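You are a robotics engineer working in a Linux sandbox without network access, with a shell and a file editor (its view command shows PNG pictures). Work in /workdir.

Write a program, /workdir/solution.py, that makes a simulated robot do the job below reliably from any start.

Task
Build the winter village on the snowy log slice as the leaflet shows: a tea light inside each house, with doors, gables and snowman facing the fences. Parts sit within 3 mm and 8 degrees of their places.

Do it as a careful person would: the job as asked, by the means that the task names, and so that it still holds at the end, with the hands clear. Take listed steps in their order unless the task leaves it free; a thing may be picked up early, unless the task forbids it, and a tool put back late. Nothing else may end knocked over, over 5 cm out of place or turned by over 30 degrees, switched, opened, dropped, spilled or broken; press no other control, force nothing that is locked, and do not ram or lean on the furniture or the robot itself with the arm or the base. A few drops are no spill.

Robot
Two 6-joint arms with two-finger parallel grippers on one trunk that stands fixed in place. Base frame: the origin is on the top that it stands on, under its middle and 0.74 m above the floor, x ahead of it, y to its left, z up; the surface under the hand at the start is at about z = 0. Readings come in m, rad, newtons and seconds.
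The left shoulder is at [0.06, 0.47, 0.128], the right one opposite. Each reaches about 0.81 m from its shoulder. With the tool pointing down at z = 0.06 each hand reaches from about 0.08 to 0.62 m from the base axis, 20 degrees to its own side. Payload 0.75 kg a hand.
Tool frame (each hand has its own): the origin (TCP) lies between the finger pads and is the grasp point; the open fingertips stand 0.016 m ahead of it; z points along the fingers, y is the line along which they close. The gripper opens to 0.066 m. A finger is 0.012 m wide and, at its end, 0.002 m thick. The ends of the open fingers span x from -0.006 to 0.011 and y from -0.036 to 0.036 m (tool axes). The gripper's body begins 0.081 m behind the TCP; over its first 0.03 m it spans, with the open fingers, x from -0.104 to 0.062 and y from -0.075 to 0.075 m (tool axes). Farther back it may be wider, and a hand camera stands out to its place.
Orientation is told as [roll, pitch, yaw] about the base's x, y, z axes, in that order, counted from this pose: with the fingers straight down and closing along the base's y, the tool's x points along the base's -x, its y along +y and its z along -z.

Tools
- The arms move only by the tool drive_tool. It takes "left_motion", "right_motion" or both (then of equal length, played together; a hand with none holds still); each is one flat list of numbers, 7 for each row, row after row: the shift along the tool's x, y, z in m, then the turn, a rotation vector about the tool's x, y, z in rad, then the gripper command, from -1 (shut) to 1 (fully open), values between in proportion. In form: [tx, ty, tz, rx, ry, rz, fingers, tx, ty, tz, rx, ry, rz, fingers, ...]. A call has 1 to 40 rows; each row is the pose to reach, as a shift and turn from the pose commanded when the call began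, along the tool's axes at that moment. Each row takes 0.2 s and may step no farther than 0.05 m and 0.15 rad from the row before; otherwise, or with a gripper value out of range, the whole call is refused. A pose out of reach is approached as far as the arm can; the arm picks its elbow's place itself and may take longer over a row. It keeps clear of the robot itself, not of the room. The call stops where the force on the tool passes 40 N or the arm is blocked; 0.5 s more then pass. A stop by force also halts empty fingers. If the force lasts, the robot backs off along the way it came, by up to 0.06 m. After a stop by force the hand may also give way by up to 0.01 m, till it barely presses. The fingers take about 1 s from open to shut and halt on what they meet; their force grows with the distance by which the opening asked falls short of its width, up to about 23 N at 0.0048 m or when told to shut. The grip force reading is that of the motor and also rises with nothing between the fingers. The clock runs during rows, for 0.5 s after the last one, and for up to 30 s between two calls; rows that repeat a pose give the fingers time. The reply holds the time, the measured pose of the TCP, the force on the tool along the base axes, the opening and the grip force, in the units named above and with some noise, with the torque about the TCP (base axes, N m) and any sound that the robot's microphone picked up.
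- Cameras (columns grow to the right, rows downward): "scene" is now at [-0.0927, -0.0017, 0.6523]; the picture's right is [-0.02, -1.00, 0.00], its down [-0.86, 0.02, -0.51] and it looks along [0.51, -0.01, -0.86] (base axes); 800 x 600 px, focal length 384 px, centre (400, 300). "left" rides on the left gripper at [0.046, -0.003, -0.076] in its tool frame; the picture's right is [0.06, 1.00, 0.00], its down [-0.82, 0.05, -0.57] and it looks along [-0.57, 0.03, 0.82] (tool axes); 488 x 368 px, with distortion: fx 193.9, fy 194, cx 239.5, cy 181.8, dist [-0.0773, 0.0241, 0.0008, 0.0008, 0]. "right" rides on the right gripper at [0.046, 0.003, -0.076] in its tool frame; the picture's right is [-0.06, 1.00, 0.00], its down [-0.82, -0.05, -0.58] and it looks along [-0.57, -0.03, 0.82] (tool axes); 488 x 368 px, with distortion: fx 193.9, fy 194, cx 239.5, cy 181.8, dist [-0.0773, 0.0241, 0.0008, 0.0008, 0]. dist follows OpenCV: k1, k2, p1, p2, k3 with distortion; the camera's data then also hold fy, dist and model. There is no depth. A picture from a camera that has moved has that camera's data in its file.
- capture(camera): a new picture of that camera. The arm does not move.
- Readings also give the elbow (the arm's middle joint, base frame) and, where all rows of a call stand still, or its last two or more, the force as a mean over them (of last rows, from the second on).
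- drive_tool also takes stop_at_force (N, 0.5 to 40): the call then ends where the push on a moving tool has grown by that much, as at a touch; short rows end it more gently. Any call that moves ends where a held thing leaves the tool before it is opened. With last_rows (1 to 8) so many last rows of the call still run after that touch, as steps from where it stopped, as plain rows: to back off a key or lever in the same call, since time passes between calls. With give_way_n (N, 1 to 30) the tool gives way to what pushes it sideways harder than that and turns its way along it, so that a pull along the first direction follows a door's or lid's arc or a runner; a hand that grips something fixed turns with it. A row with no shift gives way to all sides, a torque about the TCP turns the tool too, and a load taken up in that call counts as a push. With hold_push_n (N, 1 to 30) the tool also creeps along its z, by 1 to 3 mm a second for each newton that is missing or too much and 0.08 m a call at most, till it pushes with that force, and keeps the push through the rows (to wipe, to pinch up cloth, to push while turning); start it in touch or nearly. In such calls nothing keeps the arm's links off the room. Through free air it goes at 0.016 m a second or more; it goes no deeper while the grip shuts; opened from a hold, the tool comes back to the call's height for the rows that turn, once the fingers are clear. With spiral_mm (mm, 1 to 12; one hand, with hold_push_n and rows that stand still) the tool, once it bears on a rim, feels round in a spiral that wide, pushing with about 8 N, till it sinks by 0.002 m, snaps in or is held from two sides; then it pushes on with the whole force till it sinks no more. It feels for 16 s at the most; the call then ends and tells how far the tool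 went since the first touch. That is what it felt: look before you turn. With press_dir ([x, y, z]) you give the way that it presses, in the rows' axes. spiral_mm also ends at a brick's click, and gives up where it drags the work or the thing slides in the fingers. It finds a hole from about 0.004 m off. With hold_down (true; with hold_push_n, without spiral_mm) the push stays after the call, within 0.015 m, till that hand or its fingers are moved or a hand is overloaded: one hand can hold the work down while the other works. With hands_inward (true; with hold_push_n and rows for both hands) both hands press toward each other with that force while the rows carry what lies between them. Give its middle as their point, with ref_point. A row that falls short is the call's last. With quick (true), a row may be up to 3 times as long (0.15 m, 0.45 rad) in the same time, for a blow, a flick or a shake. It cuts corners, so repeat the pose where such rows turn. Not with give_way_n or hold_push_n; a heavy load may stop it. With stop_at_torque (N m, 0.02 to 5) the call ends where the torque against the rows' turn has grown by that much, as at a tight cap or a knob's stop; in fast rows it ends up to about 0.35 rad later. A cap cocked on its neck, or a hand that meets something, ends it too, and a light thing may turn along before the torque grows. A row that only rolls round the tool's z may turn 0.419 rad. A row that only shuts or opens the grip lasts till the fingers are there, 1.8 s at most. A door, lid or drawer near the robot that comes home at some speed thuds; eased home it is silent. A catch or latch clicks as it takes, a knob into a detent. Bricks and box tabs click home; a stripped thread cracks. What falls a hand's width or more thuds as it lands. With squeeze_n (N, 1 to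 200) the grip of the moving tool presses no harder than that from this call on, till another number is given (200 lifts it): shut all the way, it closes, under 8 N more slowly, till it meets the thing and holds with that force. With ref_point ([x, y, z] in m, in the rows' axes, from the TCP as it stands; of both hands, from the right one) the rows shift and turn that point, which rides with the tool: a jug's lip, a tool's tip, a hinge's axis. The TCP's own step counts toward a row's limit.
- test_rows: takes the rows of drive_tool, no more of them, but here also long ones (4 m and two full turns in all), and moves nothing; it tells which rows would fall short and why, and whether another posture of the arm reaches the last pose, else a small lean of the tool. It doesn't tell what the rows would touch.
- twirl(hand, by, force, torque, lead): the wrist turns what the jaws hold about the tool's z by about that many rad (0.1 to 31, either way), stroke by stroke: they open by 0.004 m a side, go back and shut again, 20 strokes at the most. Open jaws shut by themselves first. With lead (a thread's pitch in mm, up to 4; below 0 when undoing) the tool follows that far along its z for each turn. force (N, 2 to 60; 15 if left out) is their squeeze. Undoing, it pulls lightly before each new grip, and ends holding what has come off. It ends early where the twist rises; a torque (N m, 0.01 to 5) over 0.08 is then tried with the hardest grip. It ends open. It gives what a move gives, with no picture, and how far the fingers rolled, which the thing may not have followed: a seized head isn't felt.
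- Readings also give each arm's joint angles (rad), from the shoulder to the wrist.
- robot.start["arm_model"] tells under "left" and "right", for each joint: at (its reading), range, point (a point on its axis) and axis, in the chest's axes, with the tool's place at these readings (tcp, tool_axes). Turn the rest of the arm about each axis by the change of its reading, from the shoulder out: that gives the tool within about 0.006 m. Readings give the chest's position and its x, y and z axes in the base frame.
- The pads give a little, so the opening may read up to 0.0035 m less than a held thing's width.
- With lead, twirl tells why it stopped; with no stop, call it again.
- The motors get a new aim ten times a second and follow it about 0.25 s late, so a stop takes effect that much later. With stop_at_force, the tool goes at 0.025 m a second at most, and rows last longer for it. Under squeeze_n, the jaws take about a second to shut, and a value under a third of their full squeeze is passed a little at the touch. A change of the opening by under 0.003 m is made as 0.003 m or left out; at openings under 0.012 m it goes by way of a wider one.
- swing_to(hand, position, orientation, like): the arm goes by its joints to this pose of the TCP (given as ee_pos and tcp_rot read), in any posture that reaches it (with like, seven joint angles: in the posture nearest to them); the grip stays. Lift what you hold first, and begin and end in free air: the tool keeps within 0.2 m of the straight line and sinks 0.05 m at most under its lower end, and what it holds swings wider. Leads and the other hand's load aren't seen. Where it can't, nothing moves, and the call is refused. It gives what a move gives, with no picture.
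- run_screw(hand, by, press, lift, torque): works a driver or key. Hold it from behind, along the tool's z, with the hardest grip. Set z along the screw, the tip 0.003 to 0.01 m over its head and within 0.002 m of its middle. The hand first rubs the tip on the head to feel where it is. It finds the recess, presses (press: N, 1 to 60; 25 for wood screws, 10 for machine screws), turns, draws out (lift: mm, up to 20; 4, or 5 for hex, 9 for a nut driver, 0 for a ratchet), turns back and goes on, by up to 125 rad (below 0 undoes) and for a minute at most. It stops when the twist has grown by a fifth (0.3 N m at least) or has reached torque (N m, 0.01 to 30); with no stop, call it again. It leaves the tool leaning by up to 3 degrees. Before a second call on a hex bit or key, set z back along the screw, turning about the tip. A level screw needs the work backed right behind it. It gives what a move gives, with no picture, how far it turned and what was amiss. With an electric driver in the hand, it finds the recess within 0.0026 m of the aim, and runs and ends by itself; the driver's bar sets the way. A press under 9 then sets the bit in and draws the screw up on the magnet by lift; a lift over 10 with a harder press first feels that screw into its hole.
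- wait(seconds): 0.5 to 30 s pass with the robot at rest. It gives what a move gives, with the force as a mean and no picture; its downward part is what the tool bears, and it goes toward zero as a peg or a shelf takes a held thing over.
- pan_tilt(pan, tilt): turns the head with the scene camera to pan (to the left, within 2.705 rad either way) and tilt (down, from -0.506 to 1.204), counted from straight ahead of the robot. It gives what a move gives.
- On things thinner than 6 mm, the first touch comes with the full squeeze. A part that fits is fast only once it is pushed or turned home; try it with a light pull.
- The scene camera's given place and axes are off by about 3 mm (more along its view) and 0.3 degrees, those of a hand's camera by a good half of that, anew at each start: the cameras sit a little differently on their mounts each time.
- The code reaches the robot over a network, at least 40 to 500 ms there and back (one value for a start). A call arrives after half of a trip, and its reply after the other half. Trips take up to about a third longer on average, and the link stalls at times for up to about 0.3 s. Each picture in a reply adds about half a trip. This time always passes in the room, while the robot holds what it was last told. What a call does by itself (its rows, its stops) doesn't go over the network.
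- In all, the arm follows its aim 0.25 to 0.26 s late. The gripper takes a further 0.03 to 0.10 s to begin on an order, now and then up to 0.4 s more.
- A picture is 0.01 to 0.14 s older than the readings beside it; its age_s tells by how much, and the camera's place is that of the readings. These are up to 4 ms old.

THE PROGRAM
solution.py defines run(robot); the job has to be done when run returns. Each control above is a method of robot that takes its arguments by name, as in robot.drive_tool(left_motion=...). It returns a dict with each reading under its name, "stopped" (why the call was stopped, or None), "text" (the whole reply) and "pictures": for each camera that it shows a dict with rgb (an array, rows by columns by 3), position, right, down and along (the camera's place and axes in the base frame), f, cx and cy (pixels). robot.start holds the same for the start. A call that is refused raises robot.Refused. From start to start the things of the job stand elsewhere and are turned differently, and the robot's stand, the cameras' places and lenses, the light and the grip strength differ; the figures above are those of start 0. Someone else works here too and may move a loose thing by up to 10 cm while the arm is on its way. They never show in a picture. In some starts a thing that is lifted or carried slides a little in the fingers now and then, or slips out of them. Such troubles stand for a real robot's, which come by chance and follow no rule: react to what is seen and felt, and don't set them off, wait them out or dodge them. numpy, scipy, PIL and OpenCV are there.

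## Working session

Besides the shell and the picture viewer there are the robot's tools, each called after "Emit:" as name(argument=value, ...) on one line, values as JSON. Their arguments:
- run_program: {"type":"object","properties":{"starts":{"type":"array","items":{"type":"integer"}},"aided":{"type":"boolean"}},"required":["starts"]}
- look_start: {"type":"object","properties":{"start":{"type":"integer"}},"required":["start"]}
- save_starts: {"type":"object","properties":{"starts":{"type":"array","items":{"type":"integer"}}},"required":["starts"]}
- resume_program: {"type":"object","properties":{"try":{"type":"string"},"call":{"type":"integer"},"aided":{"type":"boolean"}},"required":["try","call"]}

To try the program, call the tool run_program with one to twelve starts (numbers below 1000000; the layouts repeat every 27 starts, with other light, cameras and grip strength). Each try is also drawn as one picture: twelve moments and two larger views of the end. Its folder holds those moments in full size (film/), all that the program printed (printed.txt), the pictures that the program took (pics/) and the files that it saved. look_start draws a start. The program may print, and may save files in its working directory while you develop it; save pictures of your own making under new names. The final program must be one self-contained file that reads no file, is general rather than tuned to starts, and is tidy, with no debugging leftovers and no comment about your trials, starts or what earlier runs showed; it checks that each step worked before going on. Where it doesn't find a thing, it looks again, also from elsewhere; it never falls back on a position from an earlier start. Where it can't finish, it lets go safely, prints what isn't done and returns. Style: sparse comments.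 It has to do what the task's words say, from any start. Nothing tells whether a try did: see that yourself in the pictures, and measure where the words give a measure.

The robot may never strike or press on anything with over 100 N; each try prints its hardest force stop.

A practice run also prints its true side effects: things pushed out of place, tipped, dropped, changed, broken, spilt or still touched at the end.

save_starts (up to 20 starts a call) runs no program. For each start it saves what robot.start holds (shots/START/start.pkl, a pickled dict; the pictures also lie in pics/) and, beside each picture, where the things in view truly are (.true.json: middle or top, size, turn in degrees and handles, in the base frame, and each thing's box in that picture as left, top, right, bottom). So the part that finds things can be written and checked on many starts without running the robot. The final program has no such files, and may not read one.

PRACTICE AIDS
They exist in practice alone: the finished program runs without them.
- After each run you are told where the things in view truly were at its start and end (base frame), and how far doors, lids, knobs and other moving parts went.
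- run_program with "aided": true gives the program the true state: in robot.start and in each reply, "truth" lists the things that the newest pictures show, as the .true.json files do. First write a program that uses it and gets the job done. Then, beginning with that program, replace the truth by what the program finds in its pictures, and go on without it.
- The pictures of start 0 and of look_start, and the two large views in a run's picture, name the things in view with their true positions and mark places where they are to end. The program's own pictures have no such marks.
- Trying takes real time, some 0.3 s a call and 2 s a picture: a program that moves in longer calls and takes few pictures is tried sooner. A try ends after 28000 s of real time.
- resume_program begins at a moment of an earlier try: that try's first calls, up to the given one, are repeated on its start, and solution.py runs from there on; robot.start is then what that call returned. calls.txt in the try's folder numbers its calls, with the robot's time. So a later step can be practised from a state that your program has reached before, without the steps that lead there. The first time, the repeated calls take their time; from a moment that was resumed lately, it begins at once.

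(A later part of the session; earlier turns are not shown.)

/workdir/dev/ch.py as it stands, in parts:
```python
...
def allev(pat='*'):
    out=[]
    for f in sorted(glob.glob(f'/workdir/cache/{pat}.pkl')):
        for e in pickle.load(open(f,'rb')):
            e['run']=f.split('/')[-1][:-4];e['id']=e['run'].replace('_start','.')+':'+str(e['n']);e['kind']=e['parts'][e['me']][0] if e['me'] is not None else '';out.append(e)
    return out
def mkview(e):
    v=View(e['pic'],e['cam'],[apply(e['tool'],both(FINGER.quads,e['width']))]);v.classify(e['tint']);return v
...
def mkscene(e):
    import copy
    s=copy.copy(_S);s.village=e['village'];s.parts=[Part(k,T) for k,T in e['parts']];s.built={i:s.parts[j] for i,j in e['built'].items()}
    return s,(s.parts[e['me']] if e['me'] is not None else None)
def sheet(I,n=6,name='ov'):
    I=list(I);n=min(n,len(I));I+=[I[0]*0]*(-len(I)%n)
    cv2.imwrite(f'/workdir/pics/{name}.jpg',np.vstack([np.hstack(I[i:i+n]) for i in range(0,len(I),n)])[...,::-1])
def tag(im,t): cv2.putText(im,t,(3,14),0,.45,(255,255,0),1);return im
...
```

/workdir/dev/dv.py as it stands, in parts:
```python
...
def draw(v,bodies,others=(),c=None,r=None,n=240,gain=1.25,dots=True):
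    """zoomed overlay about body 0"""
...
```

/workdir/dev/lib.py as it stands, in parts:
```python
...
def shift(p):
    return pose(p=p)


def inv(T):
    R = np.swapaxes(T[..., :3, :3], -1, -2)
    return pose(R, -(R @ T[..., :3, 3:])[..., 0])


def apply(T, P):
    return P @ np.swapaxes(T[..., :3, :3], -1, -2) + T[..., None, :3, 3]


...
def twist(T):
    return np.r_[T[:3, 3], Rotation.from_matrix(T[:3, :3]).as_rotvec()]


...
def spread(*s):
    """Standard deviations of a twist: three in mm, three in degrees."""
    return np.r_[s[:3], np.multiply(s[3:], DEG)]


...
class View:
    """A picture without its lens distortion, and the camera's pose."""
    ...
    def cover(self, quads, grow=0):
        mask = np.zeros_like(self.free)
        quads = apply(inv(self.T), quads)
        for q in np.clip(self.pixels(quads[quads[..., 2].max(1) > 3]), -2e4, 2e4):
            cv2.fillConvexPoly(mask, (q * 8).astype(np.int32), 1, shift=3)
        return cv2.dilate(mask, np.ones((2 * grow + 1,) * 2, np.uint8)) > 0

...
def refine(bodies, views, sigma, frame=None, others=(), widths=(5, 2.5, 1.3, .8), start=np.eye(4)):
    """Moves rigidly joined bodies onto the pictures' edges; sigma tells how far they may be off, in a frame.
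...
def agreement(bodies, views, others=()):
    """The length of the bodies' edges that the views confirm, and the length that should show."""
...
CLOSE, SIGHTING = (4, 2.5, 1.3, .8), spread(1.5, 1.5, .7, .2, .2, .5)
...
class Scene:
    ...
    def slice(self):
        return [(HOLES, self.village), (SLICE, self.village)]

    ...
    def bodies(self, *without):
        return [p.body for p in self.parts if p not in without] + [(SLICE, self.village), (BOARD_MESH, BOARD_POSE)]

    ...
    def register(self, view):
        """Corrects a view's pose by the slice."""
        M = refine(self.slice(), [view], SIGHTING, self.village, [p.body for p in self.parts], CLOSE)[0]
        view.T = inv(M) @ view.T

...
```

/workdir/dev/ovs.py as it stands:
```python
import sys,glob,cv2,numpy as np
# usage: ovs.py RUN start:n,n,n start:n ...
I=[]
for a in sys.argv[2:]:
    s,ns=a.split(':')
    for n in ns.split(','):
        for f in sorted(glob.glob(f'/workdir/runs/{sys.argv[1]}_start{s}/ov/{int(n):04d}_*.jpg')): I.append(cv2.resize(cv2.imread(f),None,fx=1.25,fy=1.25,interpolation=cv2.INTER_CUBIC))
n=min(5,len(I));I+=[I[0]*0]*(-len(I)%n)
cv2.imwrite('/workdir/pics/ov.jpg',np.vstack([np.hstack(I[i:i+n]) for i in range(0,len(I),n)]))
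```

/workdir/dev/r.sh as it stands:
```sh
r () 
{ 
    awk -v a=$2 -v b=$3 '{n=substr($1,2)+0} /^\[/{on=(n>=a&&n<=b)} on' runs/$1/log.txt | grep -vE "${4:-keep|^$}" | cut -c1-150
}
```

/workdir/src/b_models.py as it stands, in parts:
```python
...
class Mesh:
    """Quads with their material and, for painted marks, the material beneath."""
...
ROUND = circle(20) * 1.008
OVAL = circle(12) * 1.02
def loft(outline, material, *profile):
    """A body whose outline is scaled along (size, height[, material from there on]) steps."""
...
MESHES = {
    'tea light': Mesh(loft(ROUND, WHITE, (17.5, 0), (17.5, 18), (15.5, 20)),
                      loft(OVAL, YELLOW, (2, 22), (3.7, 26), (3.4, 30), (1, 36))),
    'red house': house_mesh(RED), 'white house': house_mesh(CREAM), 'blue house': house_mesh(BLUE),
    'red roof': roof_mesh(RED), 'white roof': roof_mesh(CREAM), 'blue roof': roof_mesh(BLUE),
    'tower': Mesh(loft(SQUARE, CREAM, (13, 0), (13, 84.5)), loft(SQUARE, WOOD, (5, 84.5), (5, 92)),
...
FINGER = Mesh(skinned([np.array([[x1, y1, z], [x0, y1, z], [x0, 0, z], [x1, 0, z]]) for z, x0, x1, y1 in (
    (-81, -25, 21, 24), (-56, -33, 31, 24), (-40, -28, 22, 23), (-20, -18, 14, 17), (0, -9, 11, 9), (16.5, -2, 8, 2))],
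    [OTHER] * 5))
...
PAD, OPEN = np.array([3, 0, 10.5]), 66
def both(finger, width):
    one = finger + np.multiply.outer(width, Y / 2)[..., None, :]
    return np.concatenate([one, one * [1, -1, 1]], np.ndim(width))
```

View /workdir/pics/ov.jpg

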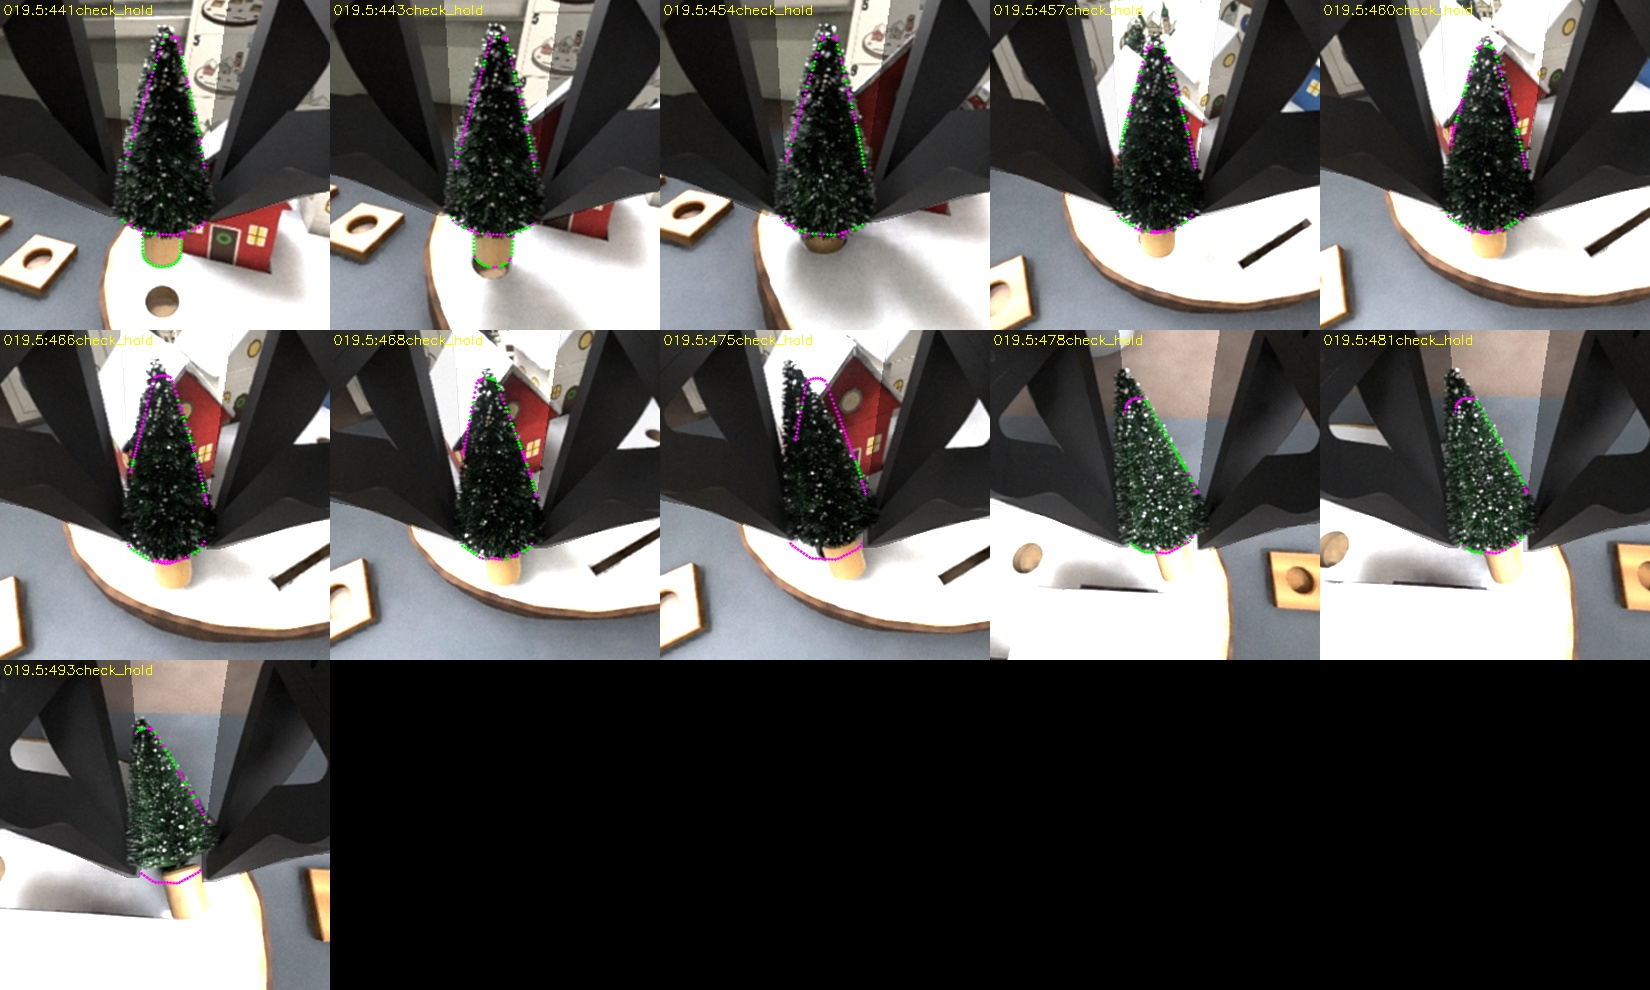

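View /workdir/pics/f1.jpg

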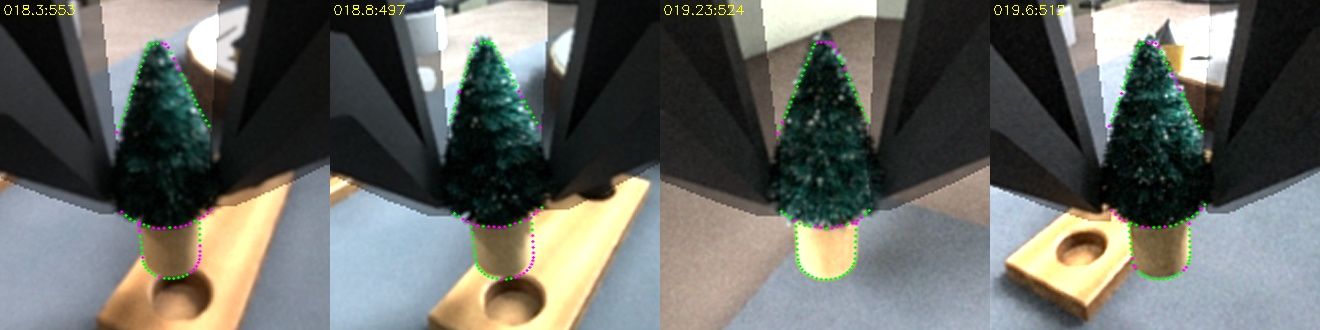

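```bash
cd /workdir && cat > dev/m16.py <<'E'
from ch import *
import sys
lib.note=lambda *a:None
kind=('green fir','teal fir')[int(sys.argv[1])];c=FIR if kind=='green fir' else TEAL
def make(p): return Mesh(loft(ROUND, WOOD, (p[8], 0), (p[8], p[0])),loft(OVAL, c, (p[1], p[2]), (p[3], p[4]), (p[5], (p[4]+p[7])/2), (p[6], p[7])), trust=.5)
p=np.array([20,12.6,21,18.5,26.5,11.5,2.3,82.5,8] if c==FIR else [20,11.7,21,15.5,27,8.7,2,60,8.]);A=[]
for f in sorted(glob.glob('/workdir/cache/01[789]*.pkl')):
    A+=[e for e in allev(f.split('/')[-1][:-4]) if e['kind']==kind and e['who'][1]=='pick']
G=[]
for e in A:
    sc,me=mkscene(e)
    if me.T[2,2]>.98: G.append([me.T,[mkview(e)],sc.bodies(me),e,me.T,e['who'][0]=='look_at'])
G=[g for g in G if g[5]][1::2][:12]+[g for g in G if not g[5]][:16]
def score(p):
    m=make(p);return np.divide(*sum(agreement([(m,T)],V,o) for T,V,o,*_ in G))
def bias(m):
    B=[twist(inv(P:=g[3]['tool']@shift(PAD))@refine([(m,g[4])],g[1],spread(3,1,4,3,10,3),P,g[2],(6,*CLOSE))[0]@P)/spread(1,1,1,1,1,1) for g in G if not g[5]]
    print(' bias',np.median(B,0),np.std(B,0))
bias(MESHES[kind])
for step in (1.5,1,.6):
    m=make(p)
    for g in G: g[0]=refine([(m,g[4])],g[1],spread(1.5,1.5,.3,.1,.1,1) if g[5] else spread(.5,.5,.3,3,1.5,3),None if g[5] else g[3]['tool']@shift(PAD),g[2],CLOSE)[0]@g[4]
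    s=score(p)
    for i in range(len(p)):
        d=np.eye(len(p))[i]*step*(.5 if p[i]<15 else 1)
        for sg in (1,-1):
            moved_=False
            while (t:=score(p+sg*d))>s+.002: p,s,moved_=p+sg*d,t,True
            if moved_: break
print(kind,round(s,3),p);bias(make(p))
E
dev/two m16.py
cat > dev/h4.py <<'E'
from ch import *
import sys,collections
def detail(v):
    g=np.log(v.grey.sum(2)+60);return (cv2.GaussianBlur(g,(0,0),.8)-cv2.GaussianBlur(g,(0,0),2)).ravel()
O={o['id']:o for i in (0,1) for o in pickle.load(open(f'/workdir/cache/h1_{i}.out','rb'))};S=collections.defaultdict(list)
for f in sorted(glob.glob('/workdir/cache/0*.pkl')):
  prev=None
  for e in allev(f.split('/')[-1][:-4]):
    if e['id'] not in O: prev=None;continue
    sc,p=mkscene(e);v=View(e['pic'],e['cam'],[apply(e['tool'],both(FINGER.quads,e['width']))]);d=detail(v)
    if prev and e['who'][1]!='pick':
        at=prev[1];S[p.family].append((np.corrcoef(d[at],prev[0][at])[0,1],e['id']))
    prev=d,np.flatnonzero(cv2.erode(np.uint8(v.cover(apply(O[e['id']]['C'][0][0],p.mesh.solid))),np.ones((5,5)))*v.free)
for k,v in S.items(): print(k,len(v),np.percentile([a for a,_ in v],[2,10,25,50,75]))
print([(round(float(a),2),b) for a,b in S['fir'] if a<.4 or b.startswith('019.5:4')])
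E
dev/py h4.py
```

```text
 bias [ 0.97  0.09 -2.49 -0.03 -1.22 -0.46] [0.61 0.25 2.08 1.85 2.99 1.27]
green fir 0.521 [20.  12.6 21.  18.5 26.5 11.5  2.3 82.5  8. ]
 bias [ 0.6   0.07 -0.53  0.21 -1.18 -0.18] [0.68 0.23 1.89 1.78 1.33 1.14]
 bias [ 0.87  0.37 -3.22  1.07 -5.79 -0.08] [0.38 0.22 0.86 1.17 1.77 0.87]
teal fir 0.633 [20.  12.2 21.  14.  27.   8.7  2.  60.   8. ]
 bias [-0.57  0.31 -0.98  0.95 -1.9  -0.03] [0.67 0.22 0.7  1.24 0.86 0.94]
light 136 [-0.25 -0.01  0.31  0.6   0.78]
house 152 [0.19 0.5  0.64 0.75 0.83]
roof 141 [-0.08  0.11  0.46  0.7   0.85]
tower 44 [0.01 0.14 0.64 0.85 0.9 ]
spire 48 [-0.19  0.04  0.25  0.8   0.88]
fir 127 [-0.    0.05  0.42  0.59  0.82]
lamp 39 [0.25 0.66 0.74 0.82 0.92]
snowman 29 [0.12 0.16 0.56 0.81 0.94]
fence 14 [0.08 0.26 0.44 0.73 0.81]
[(0.05, '017.3:388'), (0.02, '017.7:433'), (0.37, '017.7:501'), (0.07, '017.7:560'), (0.32, '017.7:588'), (0.36, '018.0:389'), (-0.02, '018.0:418'), (0.06, '018.0:457'), (0.07, '018.0:520'), (0.12, '018.0:530'), (-0.05, '018.0:533'), (0.18, '018.0:541'), (0.03, '018.17:423'), (0.03, '018.3:539'), (0.24, '018.3:566'), (0.1, '018.7:391'), (-0.06, '018.7:421'), (0.04, '018.7:454'), (0.39, '018.8:457'), (0.36, '018.8:514'), (0.01, '019.11:510'), (0.36, '019.23:478'), (0.53, '019.5:415'), (0.75, '019.5:418'), (0.48, '019.5:426'), (0.68, '019.5:441'), (0.89, '019.5:443'), (0.62, '019.5:454'), (0.25, '019.5:457'), (0.88, '019.5:460'), (0.01, '019.5:466'), (0.84, '019.5:468'), (0.02, '019.5:475'), (0.61, '019.5:478'), (0.98, '019.5:481'), (0.01, '019.5:493'), (0.28, '019.6:526'), (0.16, '019.9:476'), (0.01, '019.9:507'), (0.08, '019.9:539')]
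```

```bash
cd /workdir && source dev/r.sh; r 019_start17 305 392 "keep|settle|village|^$" | cut -c1-130; dev/py ovs.py 019 17:326,330,339,344,350,361,370,376,384,388 && echo ok
```

```text
[305] lower 3 4.50 1.48 4.00 False [395.9 -42.4]
[306] lower 2 8.50 1.48 5.00 True [395.9 -42.5]
[307] lower 11 8.50 2.59 7.10 True [396.6 -42.2]
[308] lower 11 8.50 4.39 7.20 True [396.1 -43.5]
[310] hold tower [-0.7 0.1 -1.5 0.3 0.3 -0.5] 0.68 [0.1 -0.1 1.2 1.0 5.8 -0.5] 0.78 25.20
[310] PECK tower 0 [0.2 0.5 0.0 -0.8 -0.3 -0.2] [396.2 -35.3] 10 [0.2 -7.5 5.5 -4.6 0.0 1.5]
[314] SEATED tower [-0.4 -4.8 3.3 -4.6 -3.0 -1.9] 0.36 [-0.3 -0.8 -0.1 0.5 -0.2 0.6] 0.31
[314] PLAN 10 spire 5.76 True right 51.00 43.00 <432.0 -184.8 31.3 yaw 19.9 tilt 7.5> <396.5 -41.7 135.5 yaw 90.5 tilt 8.0>
[317] look spire [0.5 0.4 0.3 -0.0 0.0 -0.0] 0.75 0.75 112.95
[319] look spire [0.1 -0.0 1.2 -0.0 0.0 0.4] 0.79 0.79 146.26
[322] grip spire [-0.8 -0.0 -1.8 -0.1 -0.2 -0.1] 28.50 29
[324] hold spire [0.6 0.1 -0.2 -0.1 0.4 0.0] 0.64 [0.6 0.1 -0.2 -0.2 0.8 -0.1] 0.63 28.50
[324] PLAN 10 spire 2.08 True right 29.50 43.50 <430.5 -184.9 54.2 yaw 20.2 tilt 6.7> <396.6 -41.6 133.5 yaw 90.5 tilt 8.2>
[326] hold spire [2.2 0.4 1.7 0.0 -0.5 -1.3] 0.35 [1.2 0.3 5.6 -0.5 1.9 -0.8] 0.50 28.50
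[331] hold spire [0.1 -0.0 -0.1 -0.0 -0.2 -0.1] 0.48 [-0.4 -0.1 1.5 -0.2 0.9 0.1] 0.45 28.50
[333] lower 2 4.32 2.27 0.60 False [396.9 -41.7]
[334] lower 2 8.13 2.45 3.40 True [396.9 -41.4]
[335] lower 11 8.13 2.93 3.50 True [396.8 -41.0]
[336] lower 11 8.13 4.52 1.30 False [399.4 -41.1]
[337] lower 2 11.95 5.98 4.50 True [398.8 -40.9]
[339] hold spire [0.9 -0.2 1.0 0.1 -0.8 0.2] 0.29 [0.2 -0.2 -0.4 0.8 -12.2 0.8] 0.51 28.50
[339] PECK spire 0 [-0.4 0.3 -0.0 -0.1 -0.4 -0.1] [395.9 -43.8] 7.50 [-2.8 2.8 0.9 0.3 12.1 -0.7]
[340] PLAN 10 spire 4.96 True right 29.50 43.50 <399.2 -39.8 139.7 yaw 89.7 tilt 9.0> <396.3 -44.9 138.5 yaw -89.6 tilt 3.0>
[342] hold spire [-0.2 -0.0 -0.0 0.0 -0.2 0.2] 0.64 [-0.2 0.0 0.1 -0.1 -0.1 0.1] 0.65 28.50
[344] hold spire [-0.2 -0.0 -0.0 0.1 -0.4 0.2] 0.68 [-0.2 -0.1 -0.1 0.1 -0.4 0.3] 0.68 28.50
[346] lower 2 4.31 3.92 1.10 False [396.8 -43.2]
[347] lower 1 8.13 4.52 3.00 False [396.8 -42.8]
[348] lower 2 11.94 7.21 5.20 True [396.9 -43.6]
[350] hold spire [-1.2 -0.0 -1.1 0.9 2.1 0.3] 0.45 [-0.5 0.1 -0.9 -0.8 10.4 -0.5] 0.64 28.50
[350] PECK spire 0 [-0.5 -0.5 -0.0 0.7 -0.4 -0.0] [395.8 -44.4] 7.50 [-1.1 1.7 1.8 0.2 9.8 0.4]
[351] PLAN 10 spire 2.38 True right 29.50 43.50 <397.7 -46.2 139.2 yaw -89.8 tilt 2.8> <396.2 -41.1 137.9 yaw 89.8 tilt 7.6>
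[353] hold spire [-0.0 0.1 -0.1 -0.1 -0.3 -0.5] 0.50 [-0.2 0.2 1.4 -0.8 2.1 -0.6] 0.48 28.50
[358] hold spire [0.1 0.1 -0.1 -0.1 -0.1 -0.5] 0.50 [-0.2 0.1 0.7 -0.3 -0.9 -0.4] 0.49 28.50
[364] lower 1 4.35 2.90 1.00 False [397.8 -38.6]
[365] lower 2 8.19 4.29 2.50 False [398.7 -37.7]
[366] lower 2 12.04 4.39 5.20 True [398.8 -37.5]
[367] lower 11 12.04 6.41 5.10 False [399.3 -37.0]
[368] lower 2 15.88 7.90 8.80 True [399.4 -37.3]
[370] hold spire [0.9 -0.1 0.9 -0.3 -0.6 0.1] 0.31 [0.2 0.0 -0.9 -0.4 -12.0 0.1] 0.52 28.50
[370] PECK spire 0 [0.3 -0.8 -0.0 0.0 -0.2 0.1] [396.4 -43.2] 7.50 [-6.4 3.8 3.0 -0.2 12.1 -0.6]
[371] PLAN 10 spire 4.01 True right 29.50 43.50 <400.5 -35.2 140.5 yaw 89.4 tilt 7.3> <393.0 -40.9 137.2 yaw -179.9 tilt 4.4>
[373] hold spire [-0.1 0.2 0.2 -0.1 0.3 -0.5] 0.57 [-0.3 0.3 0.8 -0.4 0.8 -0.8] 0.57 28.50
[378] hold spire [-0.1 0.1 0.2 -0.1 0.2 -0.4] 0.55 [-0.2 0.1 0.7 -0.2 0.7 -0.7] 0.57 28.50
[380] lower 1 5.30 6.16 1.60 False [396.1 -40.7]
[381] lower 1 9.15 6.27 3.10 False [396.2 -40.8]
[382] lower 2 12.99 7.17 5.80 True [396.5 -40.6]
[384] hold spire [-0.0 0.1 -0.4 0.9 1.3 -0.1] 0.56 [-0.4 0.4 1.3 0.2 3.1 -1.2] 0.53 28.50
[384] PECK spire 0 [-0.4 0.3 -0.0 0.4 -0.3 0.0] [396.3 -41.6] 7.50 [-0.7 -0.6 2.9 0.1 -0.2 0.0]
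[388] SEATED spire [0.3 -0.2 0.9 -4.5 -1.9 0.1] 0.11 [0.1 -0.2 -0.0 -0.1 -0.0 -0.3] 0.05
[390] look spire [-0.7 3.5 0.1 0.0 0.0 0.3] 0.11 0.11 123.36
Setback: the spire is no longer where it was
ok
```

```bash
cd /workdir && cat > dev/h5.py <<'E'
from ch import *
import sys
run,ns,c,r=sys.argv[1],eval(sys.argv[2]),eval(sys.argv[3]),float(sys.argv[4]);I=[];lib.note=lambda *a:None
for e in allev(run):
    if e['n'] in ns:
        sc,p=mkscene(e);v=mkview(e);sc.register(v)
        I.append(tag(draw(v,[q.body for q in sc.parts]+sc.slice(),n=380,gain=1.1,c=c,r=r),e['id']+e['who'][0]))
sheet(I,4)
E
dev/py h5.py 019_start17 302,310,314,331,344,378,384,388 396,-42,100 75 && source dev/r.sh && r 019_start17 296 304 "keep|^$" | cut -c1-130;  r 019_start17 392 430 "^$" | grep -E "tower|spire"
```

```text
[297] hold tower [-0.3 -0.2 1.6 0.1 1.1 -0.0] 0.77 [-0.5 -0.1 3.4 -0.1 3.7 0.1] 0.80 25.20
[297] village [329.0 0.2 43.2 -0.1 0.0 -0.1] 0.55
[298] settle [0.3 -0.2 -3.9 0.2 0.1 0.2] [0.0 6.2 0.0 0.0 0.0 0.0] [-2.2 -19.3 3.4 -2.1 -4.5 0.4]
[299] settle [1.5 -1.1 3.2 -0.3 -0.3 0.2] [0.0 -4.7 0.0 0.0 -5.1 0.0] [-2.0 21.2 -5.9 -0.8 1.8 -0.4]
[300] settle [0.8 0.1 2.3 0.0 -0.1 0.1] [0.0 -3.9 0.0 2.6 0.0 0.0] [-1.6 -23.2 -6.5 -0.4 -3.7 -0.1]
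[301] settle [-1.7 0.5 -2.0 0.4 0.6 0.0] [0.0 3.0 0.0 -3.9 5.2 0.0] [-1.5 -19.5 -5.8 0.6 1.9 0.2]
[302] hold tower [-0.6 -0.1 1.5 -0.1 0.4 0.2] 0.75 [-0.4 0.1 3.0 -0.3 3.5 -0.1] 0.77 25.20
[302] village [329.0 -0.4 42.7 -0.6 0.1 -0.1] 0.57
[302] settle [-1.0 -1.8 -0.1 -1.4 0.2 0.3] [0.0 0.0 0.0 -7.3 -4.0 -3.9] [-1.5 -19.5 -5.8 0.6 1.9 0.2]
[303] settle [-1.5 0.6 0.2 -0.9 0.1 -0.1] [0.0 0.0 0.0 -3.0 5.4 0.0] [-2.2 -18.9 -5.4 -3.9 -1.5 -2.8]
[304] settle [0.2 0.5 0.0 -0.8 -0.3 -0.2] [0.0 0.0 0.0 0.0 0.0 4.5] [-1.9 -17.8 -6.9 -2.3 6.4 -0.7]
[428] keep tower 0.23 487.15
[428] found tower <396.2 -54.8 39.0 yaw -89.2 tilt 26.9>
[428] found spire <392.3 -91.3 42.0 yaw 137.5 tilt 0.0>
[428] PLAN 9 tower 5.55 True right 48.00 40.00 <396.4 -23.9 108.7 yaw 90.6 tilt 10.6> <396.5 -45.9 108.6 yaw 89.9 tilt 37.6>
[430] look tower [-0.0 0.2 0.3 1.1 -0.1 -0.1] 0.78 0.78 163.34
```

View /workdir/pics/ov.jpg

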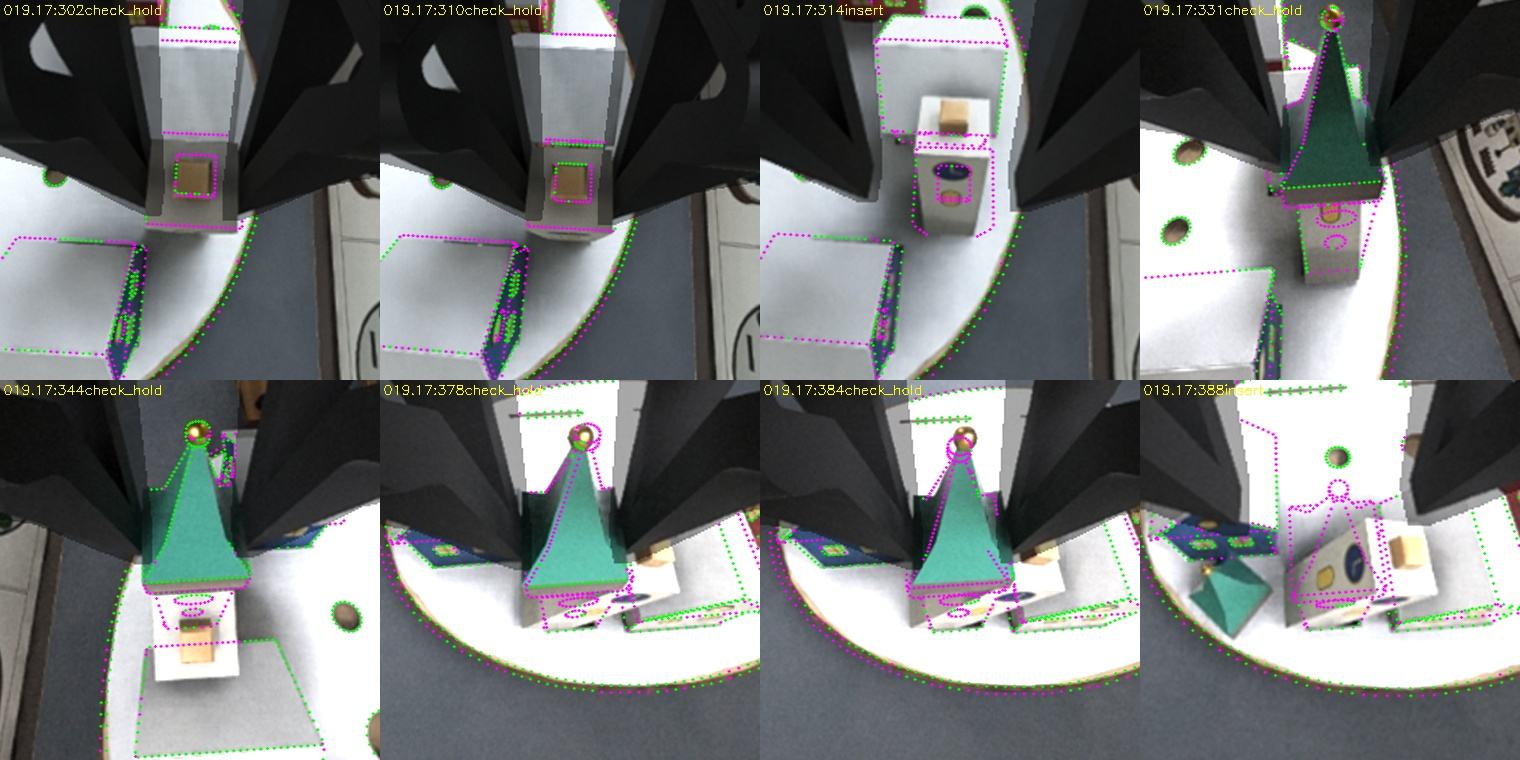

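```bash
cd /workdir && wc -l src/*.py && cat src/b_models.py
```

```text
  102 src/a_geom.py
  260 src/b_models.py
  394 src/c_vision.py
  221 src/d_arm.py
  136 src/e_space.py
  184 src/f_grasp.py
  154 src/g_scene.py
  402 src/h_job.py
 1853 total
# ---------------------------------------------------------------- shapes

(BOARD, TABLE, WHITE, CREAM, SNOW, RED, BLUE, YELLOW, BLACK, BARK, RUST, WOOD, HOLE, FIR, TEAL, GREEN, ORANGE, DARK,
 OTHER) = range(19)

# In log units: brightness, red over blue and green over both; their spreads; the slopes between them.
PALETTE = np.float32([
    [4.8, -.112, -.004, .28, .034, .014, -.06, -.012, 0], [4.7, .162, -.011, .42, .048, .015, -.05, -.02, 0],
    [5.45, .012, .003, .38, .044, .014, -.046, -.013, .07], [5.1, .092, .02, .42, .04, .014, -.054, -.007, .1],
    [5.8, .005, -.004, .26, .04, .015, -.05, -.018, 0], [4.35, .78, -.345, .42, .19, .046, -.155, .013, -.37],
    [4.5, -.55, -.012, .42, .19, .028, .06, .007, -.04], [5.1, .52, .125, .4, .15, .036, -.11, .014, .25],
    [4, 0, -.01, .32, .08, .02, 0, 0, 0], [4.2, .235, -.034, .32, .085, .018, .1, 0, -.03],
    [4.6, .49, -.036, .3, .075, .016, -.09, 0, .066], [5.05, .41, .023, .42, .13, .021, -.077, 0, .077],
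    [5.25, .31, .03, .38, .08, .015, .066, .01, .138], [4.2, -.039, .144, .42, .05, .056, 0, -.022, -.14],
    [4.3, -.33, .225, .5, .13, .03, -.1, -.025, -.457], [4.7, -.39, .3, .35, .1, .025, -.2, -.033, -.44],
    [5, .7, 0, .38, .2, .04, 0, 0, 0], [4, .22, .04, .3, .13, .08, 0, .04, -.2], [4.6, 0, 0, 1, .4, .2, 0, 0, 0]])
BOARD_RGB, BRISTLES = np.array([100, 107, 115]), (FIR, TEAL)
TELLING = np.float32([{YELLOW: 2.5, BLACK: .5}.get(material, 1) for material in range(len(PALETTE))])
SCATTER = np.arange(1, 301)[:, None] * [.7548777, .5698403] % 1
DIRECTIONS = (turn(Z, np.arange(140) * 2.399963) @ turn(Y, np.arccos(np.linspace(.993, -.993, 140))))[:, :3, 2]


def cast(quads, rays):
    """Depth and index of the nearest face on each ray from the origin."""
    normal = np.cross(quads[:, 2] - quads[:, 0], quads[:, 3] - quads[:, 1])
    offset = (normal * quads[:, 0]).sum(1)
    front = np.flatnonzero(offset < 0)
    if not len(front) or not len(rays):
        return np.full(len(rays), np.inf), np.zeros(len(rays), int)
    q, rays = quads[front], rays.astype(np.float32)
    sides = np.cross(q, np.roll(q, -1, 1)).astype(np.float32)
    near = rays @ (normal[front] / offset[front, None]).astype(np.float32).T
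    for k in range(4):
        near *= rays @ sides[:, k].T <= 0
    best = near.argmax(1)
    near = near[np.arange(len(rays)), best]
    return np.where(near > 0, 1 / np.maximum(near, 1e-9), np.inf), front[best]


class Mesh:
    """Quads with their material and, for painted marks, the material beneath."""

    def __init__(self, *groups, trust=1.):
        self.trust = trust
        faces = [f for g in groups for f in g]
        self.quads = np.array([f[0] for f in faces], float)
        self.material = np.array([f[1] for f in faces])
        self.beneath = np.array([f[2] for f in faces])
        self.corners = np.unique(self.quads.reshape(-1, 3).round(2), axis=0)
        self.centre = (self.corners.min(0) + self.corners.max(0)) / 2
        self.radius = norm(self.corners - self.centre).max()
        self.normal = unit(np.cross(self.quads[:, 2] - self.quads[:, 0], self.quads[:, 3] - self.quads[:, 1]))
        self.solid = self.quads[self.beneath < 0]

    @cached_property
    def edges(self):
        """Directed edges: their ends, their face, the face across them and whether they show face-on."""
        owner = {}
        for f, quad in enumerate(self.quads.round(2).tolist()):
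            for a, b in zip(quad, quad[1:] + quad[:1]):
                if a != b:
                    owner[tuple(a), tuple(b)] = f
        face = np.array(list(owner.values()))
        twin = np.array([owner.get((b, a), -1) for a, b in owner])
        crease = ((self.normal[face] * self.normal[twin]).sum(1) < .7) & ~np.isin(self.material[face], BRISTLES)
        sharp = (twin < 0) | (face < twin) & (crease | (self.material[face] != self.material[twin]))
        return np.array(list(owner)), face, twin, sharp

    @cached_property
    def skin(self):
        """Points all over the surface, some 3 mm apart."""
        points = []
        for a, b, c, d in self.solid:
            u = np.linspace(0, 1, 2 + int(max(norm(b - a), norm(c - d)) / 2.5))[:, None, None]
            v = np.linspace(0, 1, 2 + int(max(norm(d - a), norm(c - b)) / 2.5))[:, None]
            points.append(((1 - v) * (a + u * (b - a)) + v * (d + u * (c - d))).reshape(-1, 3))
        return thinned(np.concatenate([self.corners] + points), 2)

    @cached_property
    def looks(self):
        """From each of the directions: evenly spread points that show, their materials and the area in view."""
        points, materials, areas = [], [], []
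        for direction in DIRECTIONS:
            eye = shift(self.centre + 900 * direction) @ facing(-direction)
            quads = apply(inv(eye), self.quads)
            flat_view = (quads[..., :2] / quads[..., 2:]).reshape(-1, 2)
            rays = level(flat_view.min(0) + SCATTER * np.ptp(flat_view, axis=0), 1)
            depth, face = cast(quads, rays)
            hit = np.resize(np.flatnonzero(depth < np.inf), 72)
            points.append(apply(eye, rays[hit] * depth[hit, None]))
            materials.append(self.material[face[hit]])
            areas.append((depth < np.inf).mean() * np.ptp(flat_view, axis=0).prod() * 900 ** 2)
        return np.float32(points), np.array(materials), np.array(areas)


def thinned(points, cell):
    return points[np.unique(np.floor(points / cell), axis=0, return_index=True)[1]]


def moved(faces, T):
    return [(apply(T, np.array(q, float)), m, b) for q, m, b in faces]


def around(faces, quarters):
    return [f for k in quarters for f in moved(faces, turn(Z, k * np.pi / 2))]


def skinned(rings, materials):
    """Faces between successive anticlockwise rings."""
    return [(np.array([a[i - 1], a[i], b[i], b[i - 1]]), m, -1)
            for a, b, m in zip(rings, rings[1:], materials) for i in range(len(a))]


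def flat(ring, material, beneath=-1):
    return [([ring[0], ring[i], ring[i + 1], ring[min(i + 2, len(ring) - 1)]], material, beneath)
            for i in range(1, len(ring) - 1, 2)]


def level(outline, z):
    return np.c_[outline, np.full(len(outline), z)]


SQUARE = np.array([[1., 1], [-1, 1], [-1, -1], [1, -1]])
ROUND = circle(20) * 1.008
OVAL = circle(12) * 1.02


def loft(outline, material, *profile):
    """A body whose outline is scaled along (size, height[, material from there on]) steps."""
    materials = list(itertools.accumulate(profile, lambda m, p: p[2] if len(p) > 2 else m, initial=material))[1:]
    rings = [level(outline * p[0], p[1]) for p in profile]
    faces = skinned(rings, materials)
    if (rings[0] != rings[-1]).any():
        faces += flat(rings[0][::-1], material) + flat(rings[-1], materials[-1])
    return faces


def block(material, x, y, z, top=None):
    outline = SQUARE * np.r_[np.diff(x), np.diff(y)] / 2 + [np.mean(x), np.mean(y)]
    return loft(outline, material, (1, z[0]), (1, z[1], material if top is None else top))


def upright(outline, x):
    """An anticlockwise (y, z) outline on the plane at x."""
    return np.c_[np.full(len(outline), x), outline]


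def plate(outline, half, material, face=None):
    rings = [upright(outline, -half), upright(outline, half)]
    face = material if face is None else face
    return skinned(rings, [material]) + flat(rings[0][::-1], face) + flat(rings[1], face)


def mark(outline, size, at, x, material, beneath):
    return flat(upright(outline * size + at, x + .05), material, beneath)


def ball(radius, height, angles):
    return [(radius * np.cos(a * DEG), height + radius * np.sin(a * DEG)) for a in angles]


def house_mesh(colour):
    def windows(y):
        return [f for s in (-y, y) for f in mark(OVAL if colour == CREAM else SQUARE, (5.2, 5.8), (s, 27.7), 24, YELLOW, colour)]
    return Mesh(loft(SQUARE, colour, (21, 0), (24, 0), (24, 46), (21, 46), (21, 0)), around(windows(9.6), (0, 1, 3)),
                around(windows(15.4) + mark(SQUARE, (6.5, 13), (0, 16), 24, DARK, colour), [2]))


def roof_mesh(colour):
    slab = plate(np.array([[27.8, 6], [29.3, 7.8], [0, 39.5], [0, 36.3]]), 25.5, WHITE)
    return Mesh(loft(SQUARE, WOOD, (20.4, 0), (20.4, 6)), plate(np.array([[-27.5, 6], [27.5, 6], [0, 36]]), 25, WHITE, colour),
                around(slab + mark(OVAL, (5, 5), (0, 17), 25, YELLOW, colour), (0, 2)))


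def fir_mesh(colour, radius, height):
    return Mesh(loft(ROUND, WOOD, (8, 0), (8, 17.5)),
                loft(OVAL, colour, (.7 * radius, 21), (radius, 25.7), (.6 * radius, .5 * height + 12.5), (2, height)), trust=.5)


def snowman_mesh():
    def ahead(faces, height, heading=0):
        return moved(faces, shift(height * Z) @ turn(Z, heading * DEG) @ turn(Y, -np.pi / 2))

    face = ahead(loft(circle(6), ORANGE, (1.5, 7.5), (.5, 14.5)), 40)
    for radius, height, heading in ((8.8, 42.5, -23), (8.8, 42.5, 23), (12.3, 25.5, 0), (12.4, 19, 0)):
        face += ahead(loft(circle(6), BLACK, *ball(1.2, radius, (-30, 10, 60))), height, heading)
    return Mesh(face, loft(ROUND, WHITE, (9.8, 0), *ball(12.9, 22, (-38, -12, 12, 36, 54)), (7.3, 32.6, RED), (8.8, 33),
                           (8.8, 34.6), (7, 35.2, WHITE), *ball(9, 41, (-12, 10)), (7.9, 45.1, BLACK), (9.6, 45.2),
                           (9.6, 46.6), (6.2, 46.7), (6.2, 56)))


def fence_mesh():
    picket = loft(SQUARE, RUST, ((2, 3), 10.5), ((2, 3), 31), ((2, .1), 34))[:-2]
    picket = [(q, WOOD if np.cross(q[2] - q[0], q[3] - q[1])[2] > 1 else m, b) for q, m, b in picket]
    return Mesh(block(RUST, (-2, 2), (-28, 28), (0, 10.5)), *[moved(picket, shift(y * Y)) for y in range(-25, 26, 10)],
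                *[block(RUST, (-.9, .9), (y - 3, y + 3), z) for z in ((14.5, 17.5), (24.8, 27.5)) for y in range(-20, 21, 10)])


MESHES = {
    'tea light': Mesh(loft(ROUND, WHITE, (17.5, 0), (17.5, 18), (15.5, 20)),
                      loft(OVAL, YELLOW, (2, 22), (3.7, 26), (3.4, 30), (1, 36))),
    'red house': house_mesh(RED), 'white house': house_mesh(CREAM), 'blue house': house_mesh(BLUE),
    'red roof': roof_mesh(RED), 'white roof': roof_mesh(CREAM), 'blue roof': roof_mesh(BLUE),
    'tower': Mesh(loft(SQUARE, CREAM, (13, 0), (13, 84.5)), loft(SQUARE, WOOD, (5, 84.5), (5, 92)),
                  around(mark(OVAL, (7, 7), (0, 73), 13, BLUE, CREAM)
                         + mark(OVAL, (4.2, 7.5), (0, 49.5), 13, YELLOW, CREAM), range(4))),
    'spire': Mesh(loft(SQUARE, DARK, (14.5, 0), (14.5, 12, GREEN), (8, 22), (.8, 52.5)),
                  loft(OVAL, YELLOW, *ball(2.4, 55, (-70, -25, 25, 70)))),
    'green fir': fir_mesh(FIR, 18, 82.5), 'teal fir': fir_mesh(TEAL, 14.5, 60),
    'lamp': Mesh(loft(OVAL, BLACK, (7, 0), (7, 12), (2, 20), (2, 50), (5.5, 52, YELLOW), (7.8, 66.4, BLACK), (8.7, 66.5),
                      (.5, 74))),
    'snowman': snowman_mesh(), 'fence': fence_mesh(),
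}

# The slice's frame is at the middle of its top; x points away from the fences.
SLICE_SIZE, SLICE_HEIGHT, CHAMFER, BOARD_HEIGHT, RACK_HEIGHT = np.array([110, 155]), 30, 1.6, 12, 20
RECESSES = {
    'red': ((20, 88), SQUARE * 24.6), 'white': ((60, 12), SQUARE * 24.6), 'blue': ((18, -94), SQUARE * 24.6),
    'tower': ((68, -42), SQUARE * 13.5), 'back': ((76, 68), ROUND * 8.5), 'left': ((-36, 112), ROUND * 8.5),
    'right': ((-42, -108), ROUND * 8.5), 'lamp': ((-16, -30), ROUND * 7.5), 'snowman': ((-20, 22), ROUND * 10.5),
    'left slot': ((-72, 48), SQUARE * (2.55, 28.6)), 'right slot': ((-72, -48), SQUARE * (2.55, 28.6)),
}
SNOW_LINE = circle(36) * SLICE_SIZE * (.97 + .022 * circle(36)[:, :1])
SLICE = Mesh(loft(circle(36) * SLICE_SIZE + [2, 0], BARK, (1, -SLICE_HEIGHT), (1, -CHAMFER, WOOD)),
             flat(level(SNOW_LINE, 0), SNOW, WOOD), trust=.03)
HOLES = Mesh(*[flat(level(outline + at, .05 - CHAMFER), HOLE, SNOW) for at, outline in RECESSES.values()])

# The board's frame is on the table, under the middle of the slice's place.
BOARD_POSE, BOARD_X, BOARD_Y = shift([330, 0, 0]), (-170, 150), (-400, 400)
RACKS = (((-132, -108), (-383, -217)), ((-28, 8), (-288, -188)), ((-38, -2), (187, 223)), ((-28, 8), (257, 293)))
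BOARD_POINTS = level(np.mgrid[-160:145:10, -390:395:10].reshape(2, -1).T, BOARD_HEIGHT)
BOARD_POINTS = apply(BOARD_POSE, BOARD_POINTS[norm(BOARD_POINTS[:, :2] / (SLICE_SIZE + 20)) > 1])
BOARD_MESH = Mesh(block(WOOD, BOARD_X, BOARD_Y, (0, BOARD_HEIGHT), BOARD), *[block(WOOD, *r, (BOARD_HEIGHT, RACK_HEIGHT)) for r in RACKS], trust=.5)

# The leaflet's frame is on the table, at the middle of its foot; it stands somewhere along the board's far edge.
LEAFLET_POSE, LEAFLET_LEAN = BOARD_POSE @ shift(173 * X), turn(Y, 30 * DEG)
LEAFLET = Mesh(moved(block(WHITE, (0, 3), (-215, 215), (0, 304)), LEAFLET_LEAN), block(WHITE, (3, 180), (-212, 212), (0, 3)), trust=0)
# Middle and half size of what overhangs the table: the leaflet's sheet, and the window from its sill up.
SHEET, WINDOW = (LEAFLET_LEAN @ shift([4, 0, 152]), (8, 216, 154)), (shift([680, 330, 556]), (42, 460, 400))
TABLE_MESH = Mesh(block(TABLE, (-430, 350), (-640, 630), (-5, 0)), trust=0)
ARM_BASES = Mesh(*[moved(loft(OVAL, OTHER, (104, 0), (104, 22), (80, 23), (80, 95), (60, 100), (60, 200)), shift([60, y, 0]))
                   for y in (-470, 470)], loft(OVAL, OTHER, (48, 0), (48, 20), (26, 25), (26, 300)))

# The hand, in the tool's frame; PAD is the middle of the finger pads.
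FINGER = Mesh(skinned([np.array([[x1, y1, z], [x0, y1, z], [x0, 0, z], [x1, 0, z]]) for z, x0, x1, y1 in (
    (-81, -25, 21, 24), (-56, -33, 31, 24), (-40, -28, 22, 23), (-20, -18, 14, 17), (0, -9, 11, 9), (16.5, -2, 8, 2))],
    [OTHER] * 5))
HAND = Mesh(block(OTHER, (-38, 25), (-75, 75), (-110, -81)), block(OTHER, (30, 62), (-22, 22), (-110, -70)),
            block(OTHER, (-115, -30), (-27, 27), (-145, -95)), block(OTHER, (-38, 38), (-38, 38), (-230, -110)))
FINGER_POINTS = np.r_[thinned(FINGER.skin[FINGER.skin[:, 2] > -10], 4), thinned(FINGER.skin, 9), FINGER.corners]
FINGER_TIP = FINGER.corners[FINGER.corners[:, 2] > 16]
HAND_POINTS = np.r_[thinned(HAND.skin, 18), HAND.corners]
PAD, OPEN = np.array([3, 0, 10.5]), 66


def both(finger, width):
    one = finger + np.multiply.outer(width, Y / 2)[..., None, :]
    return np.concatenate([one, one * [1, -1, 1]], np.ndim(width))
```

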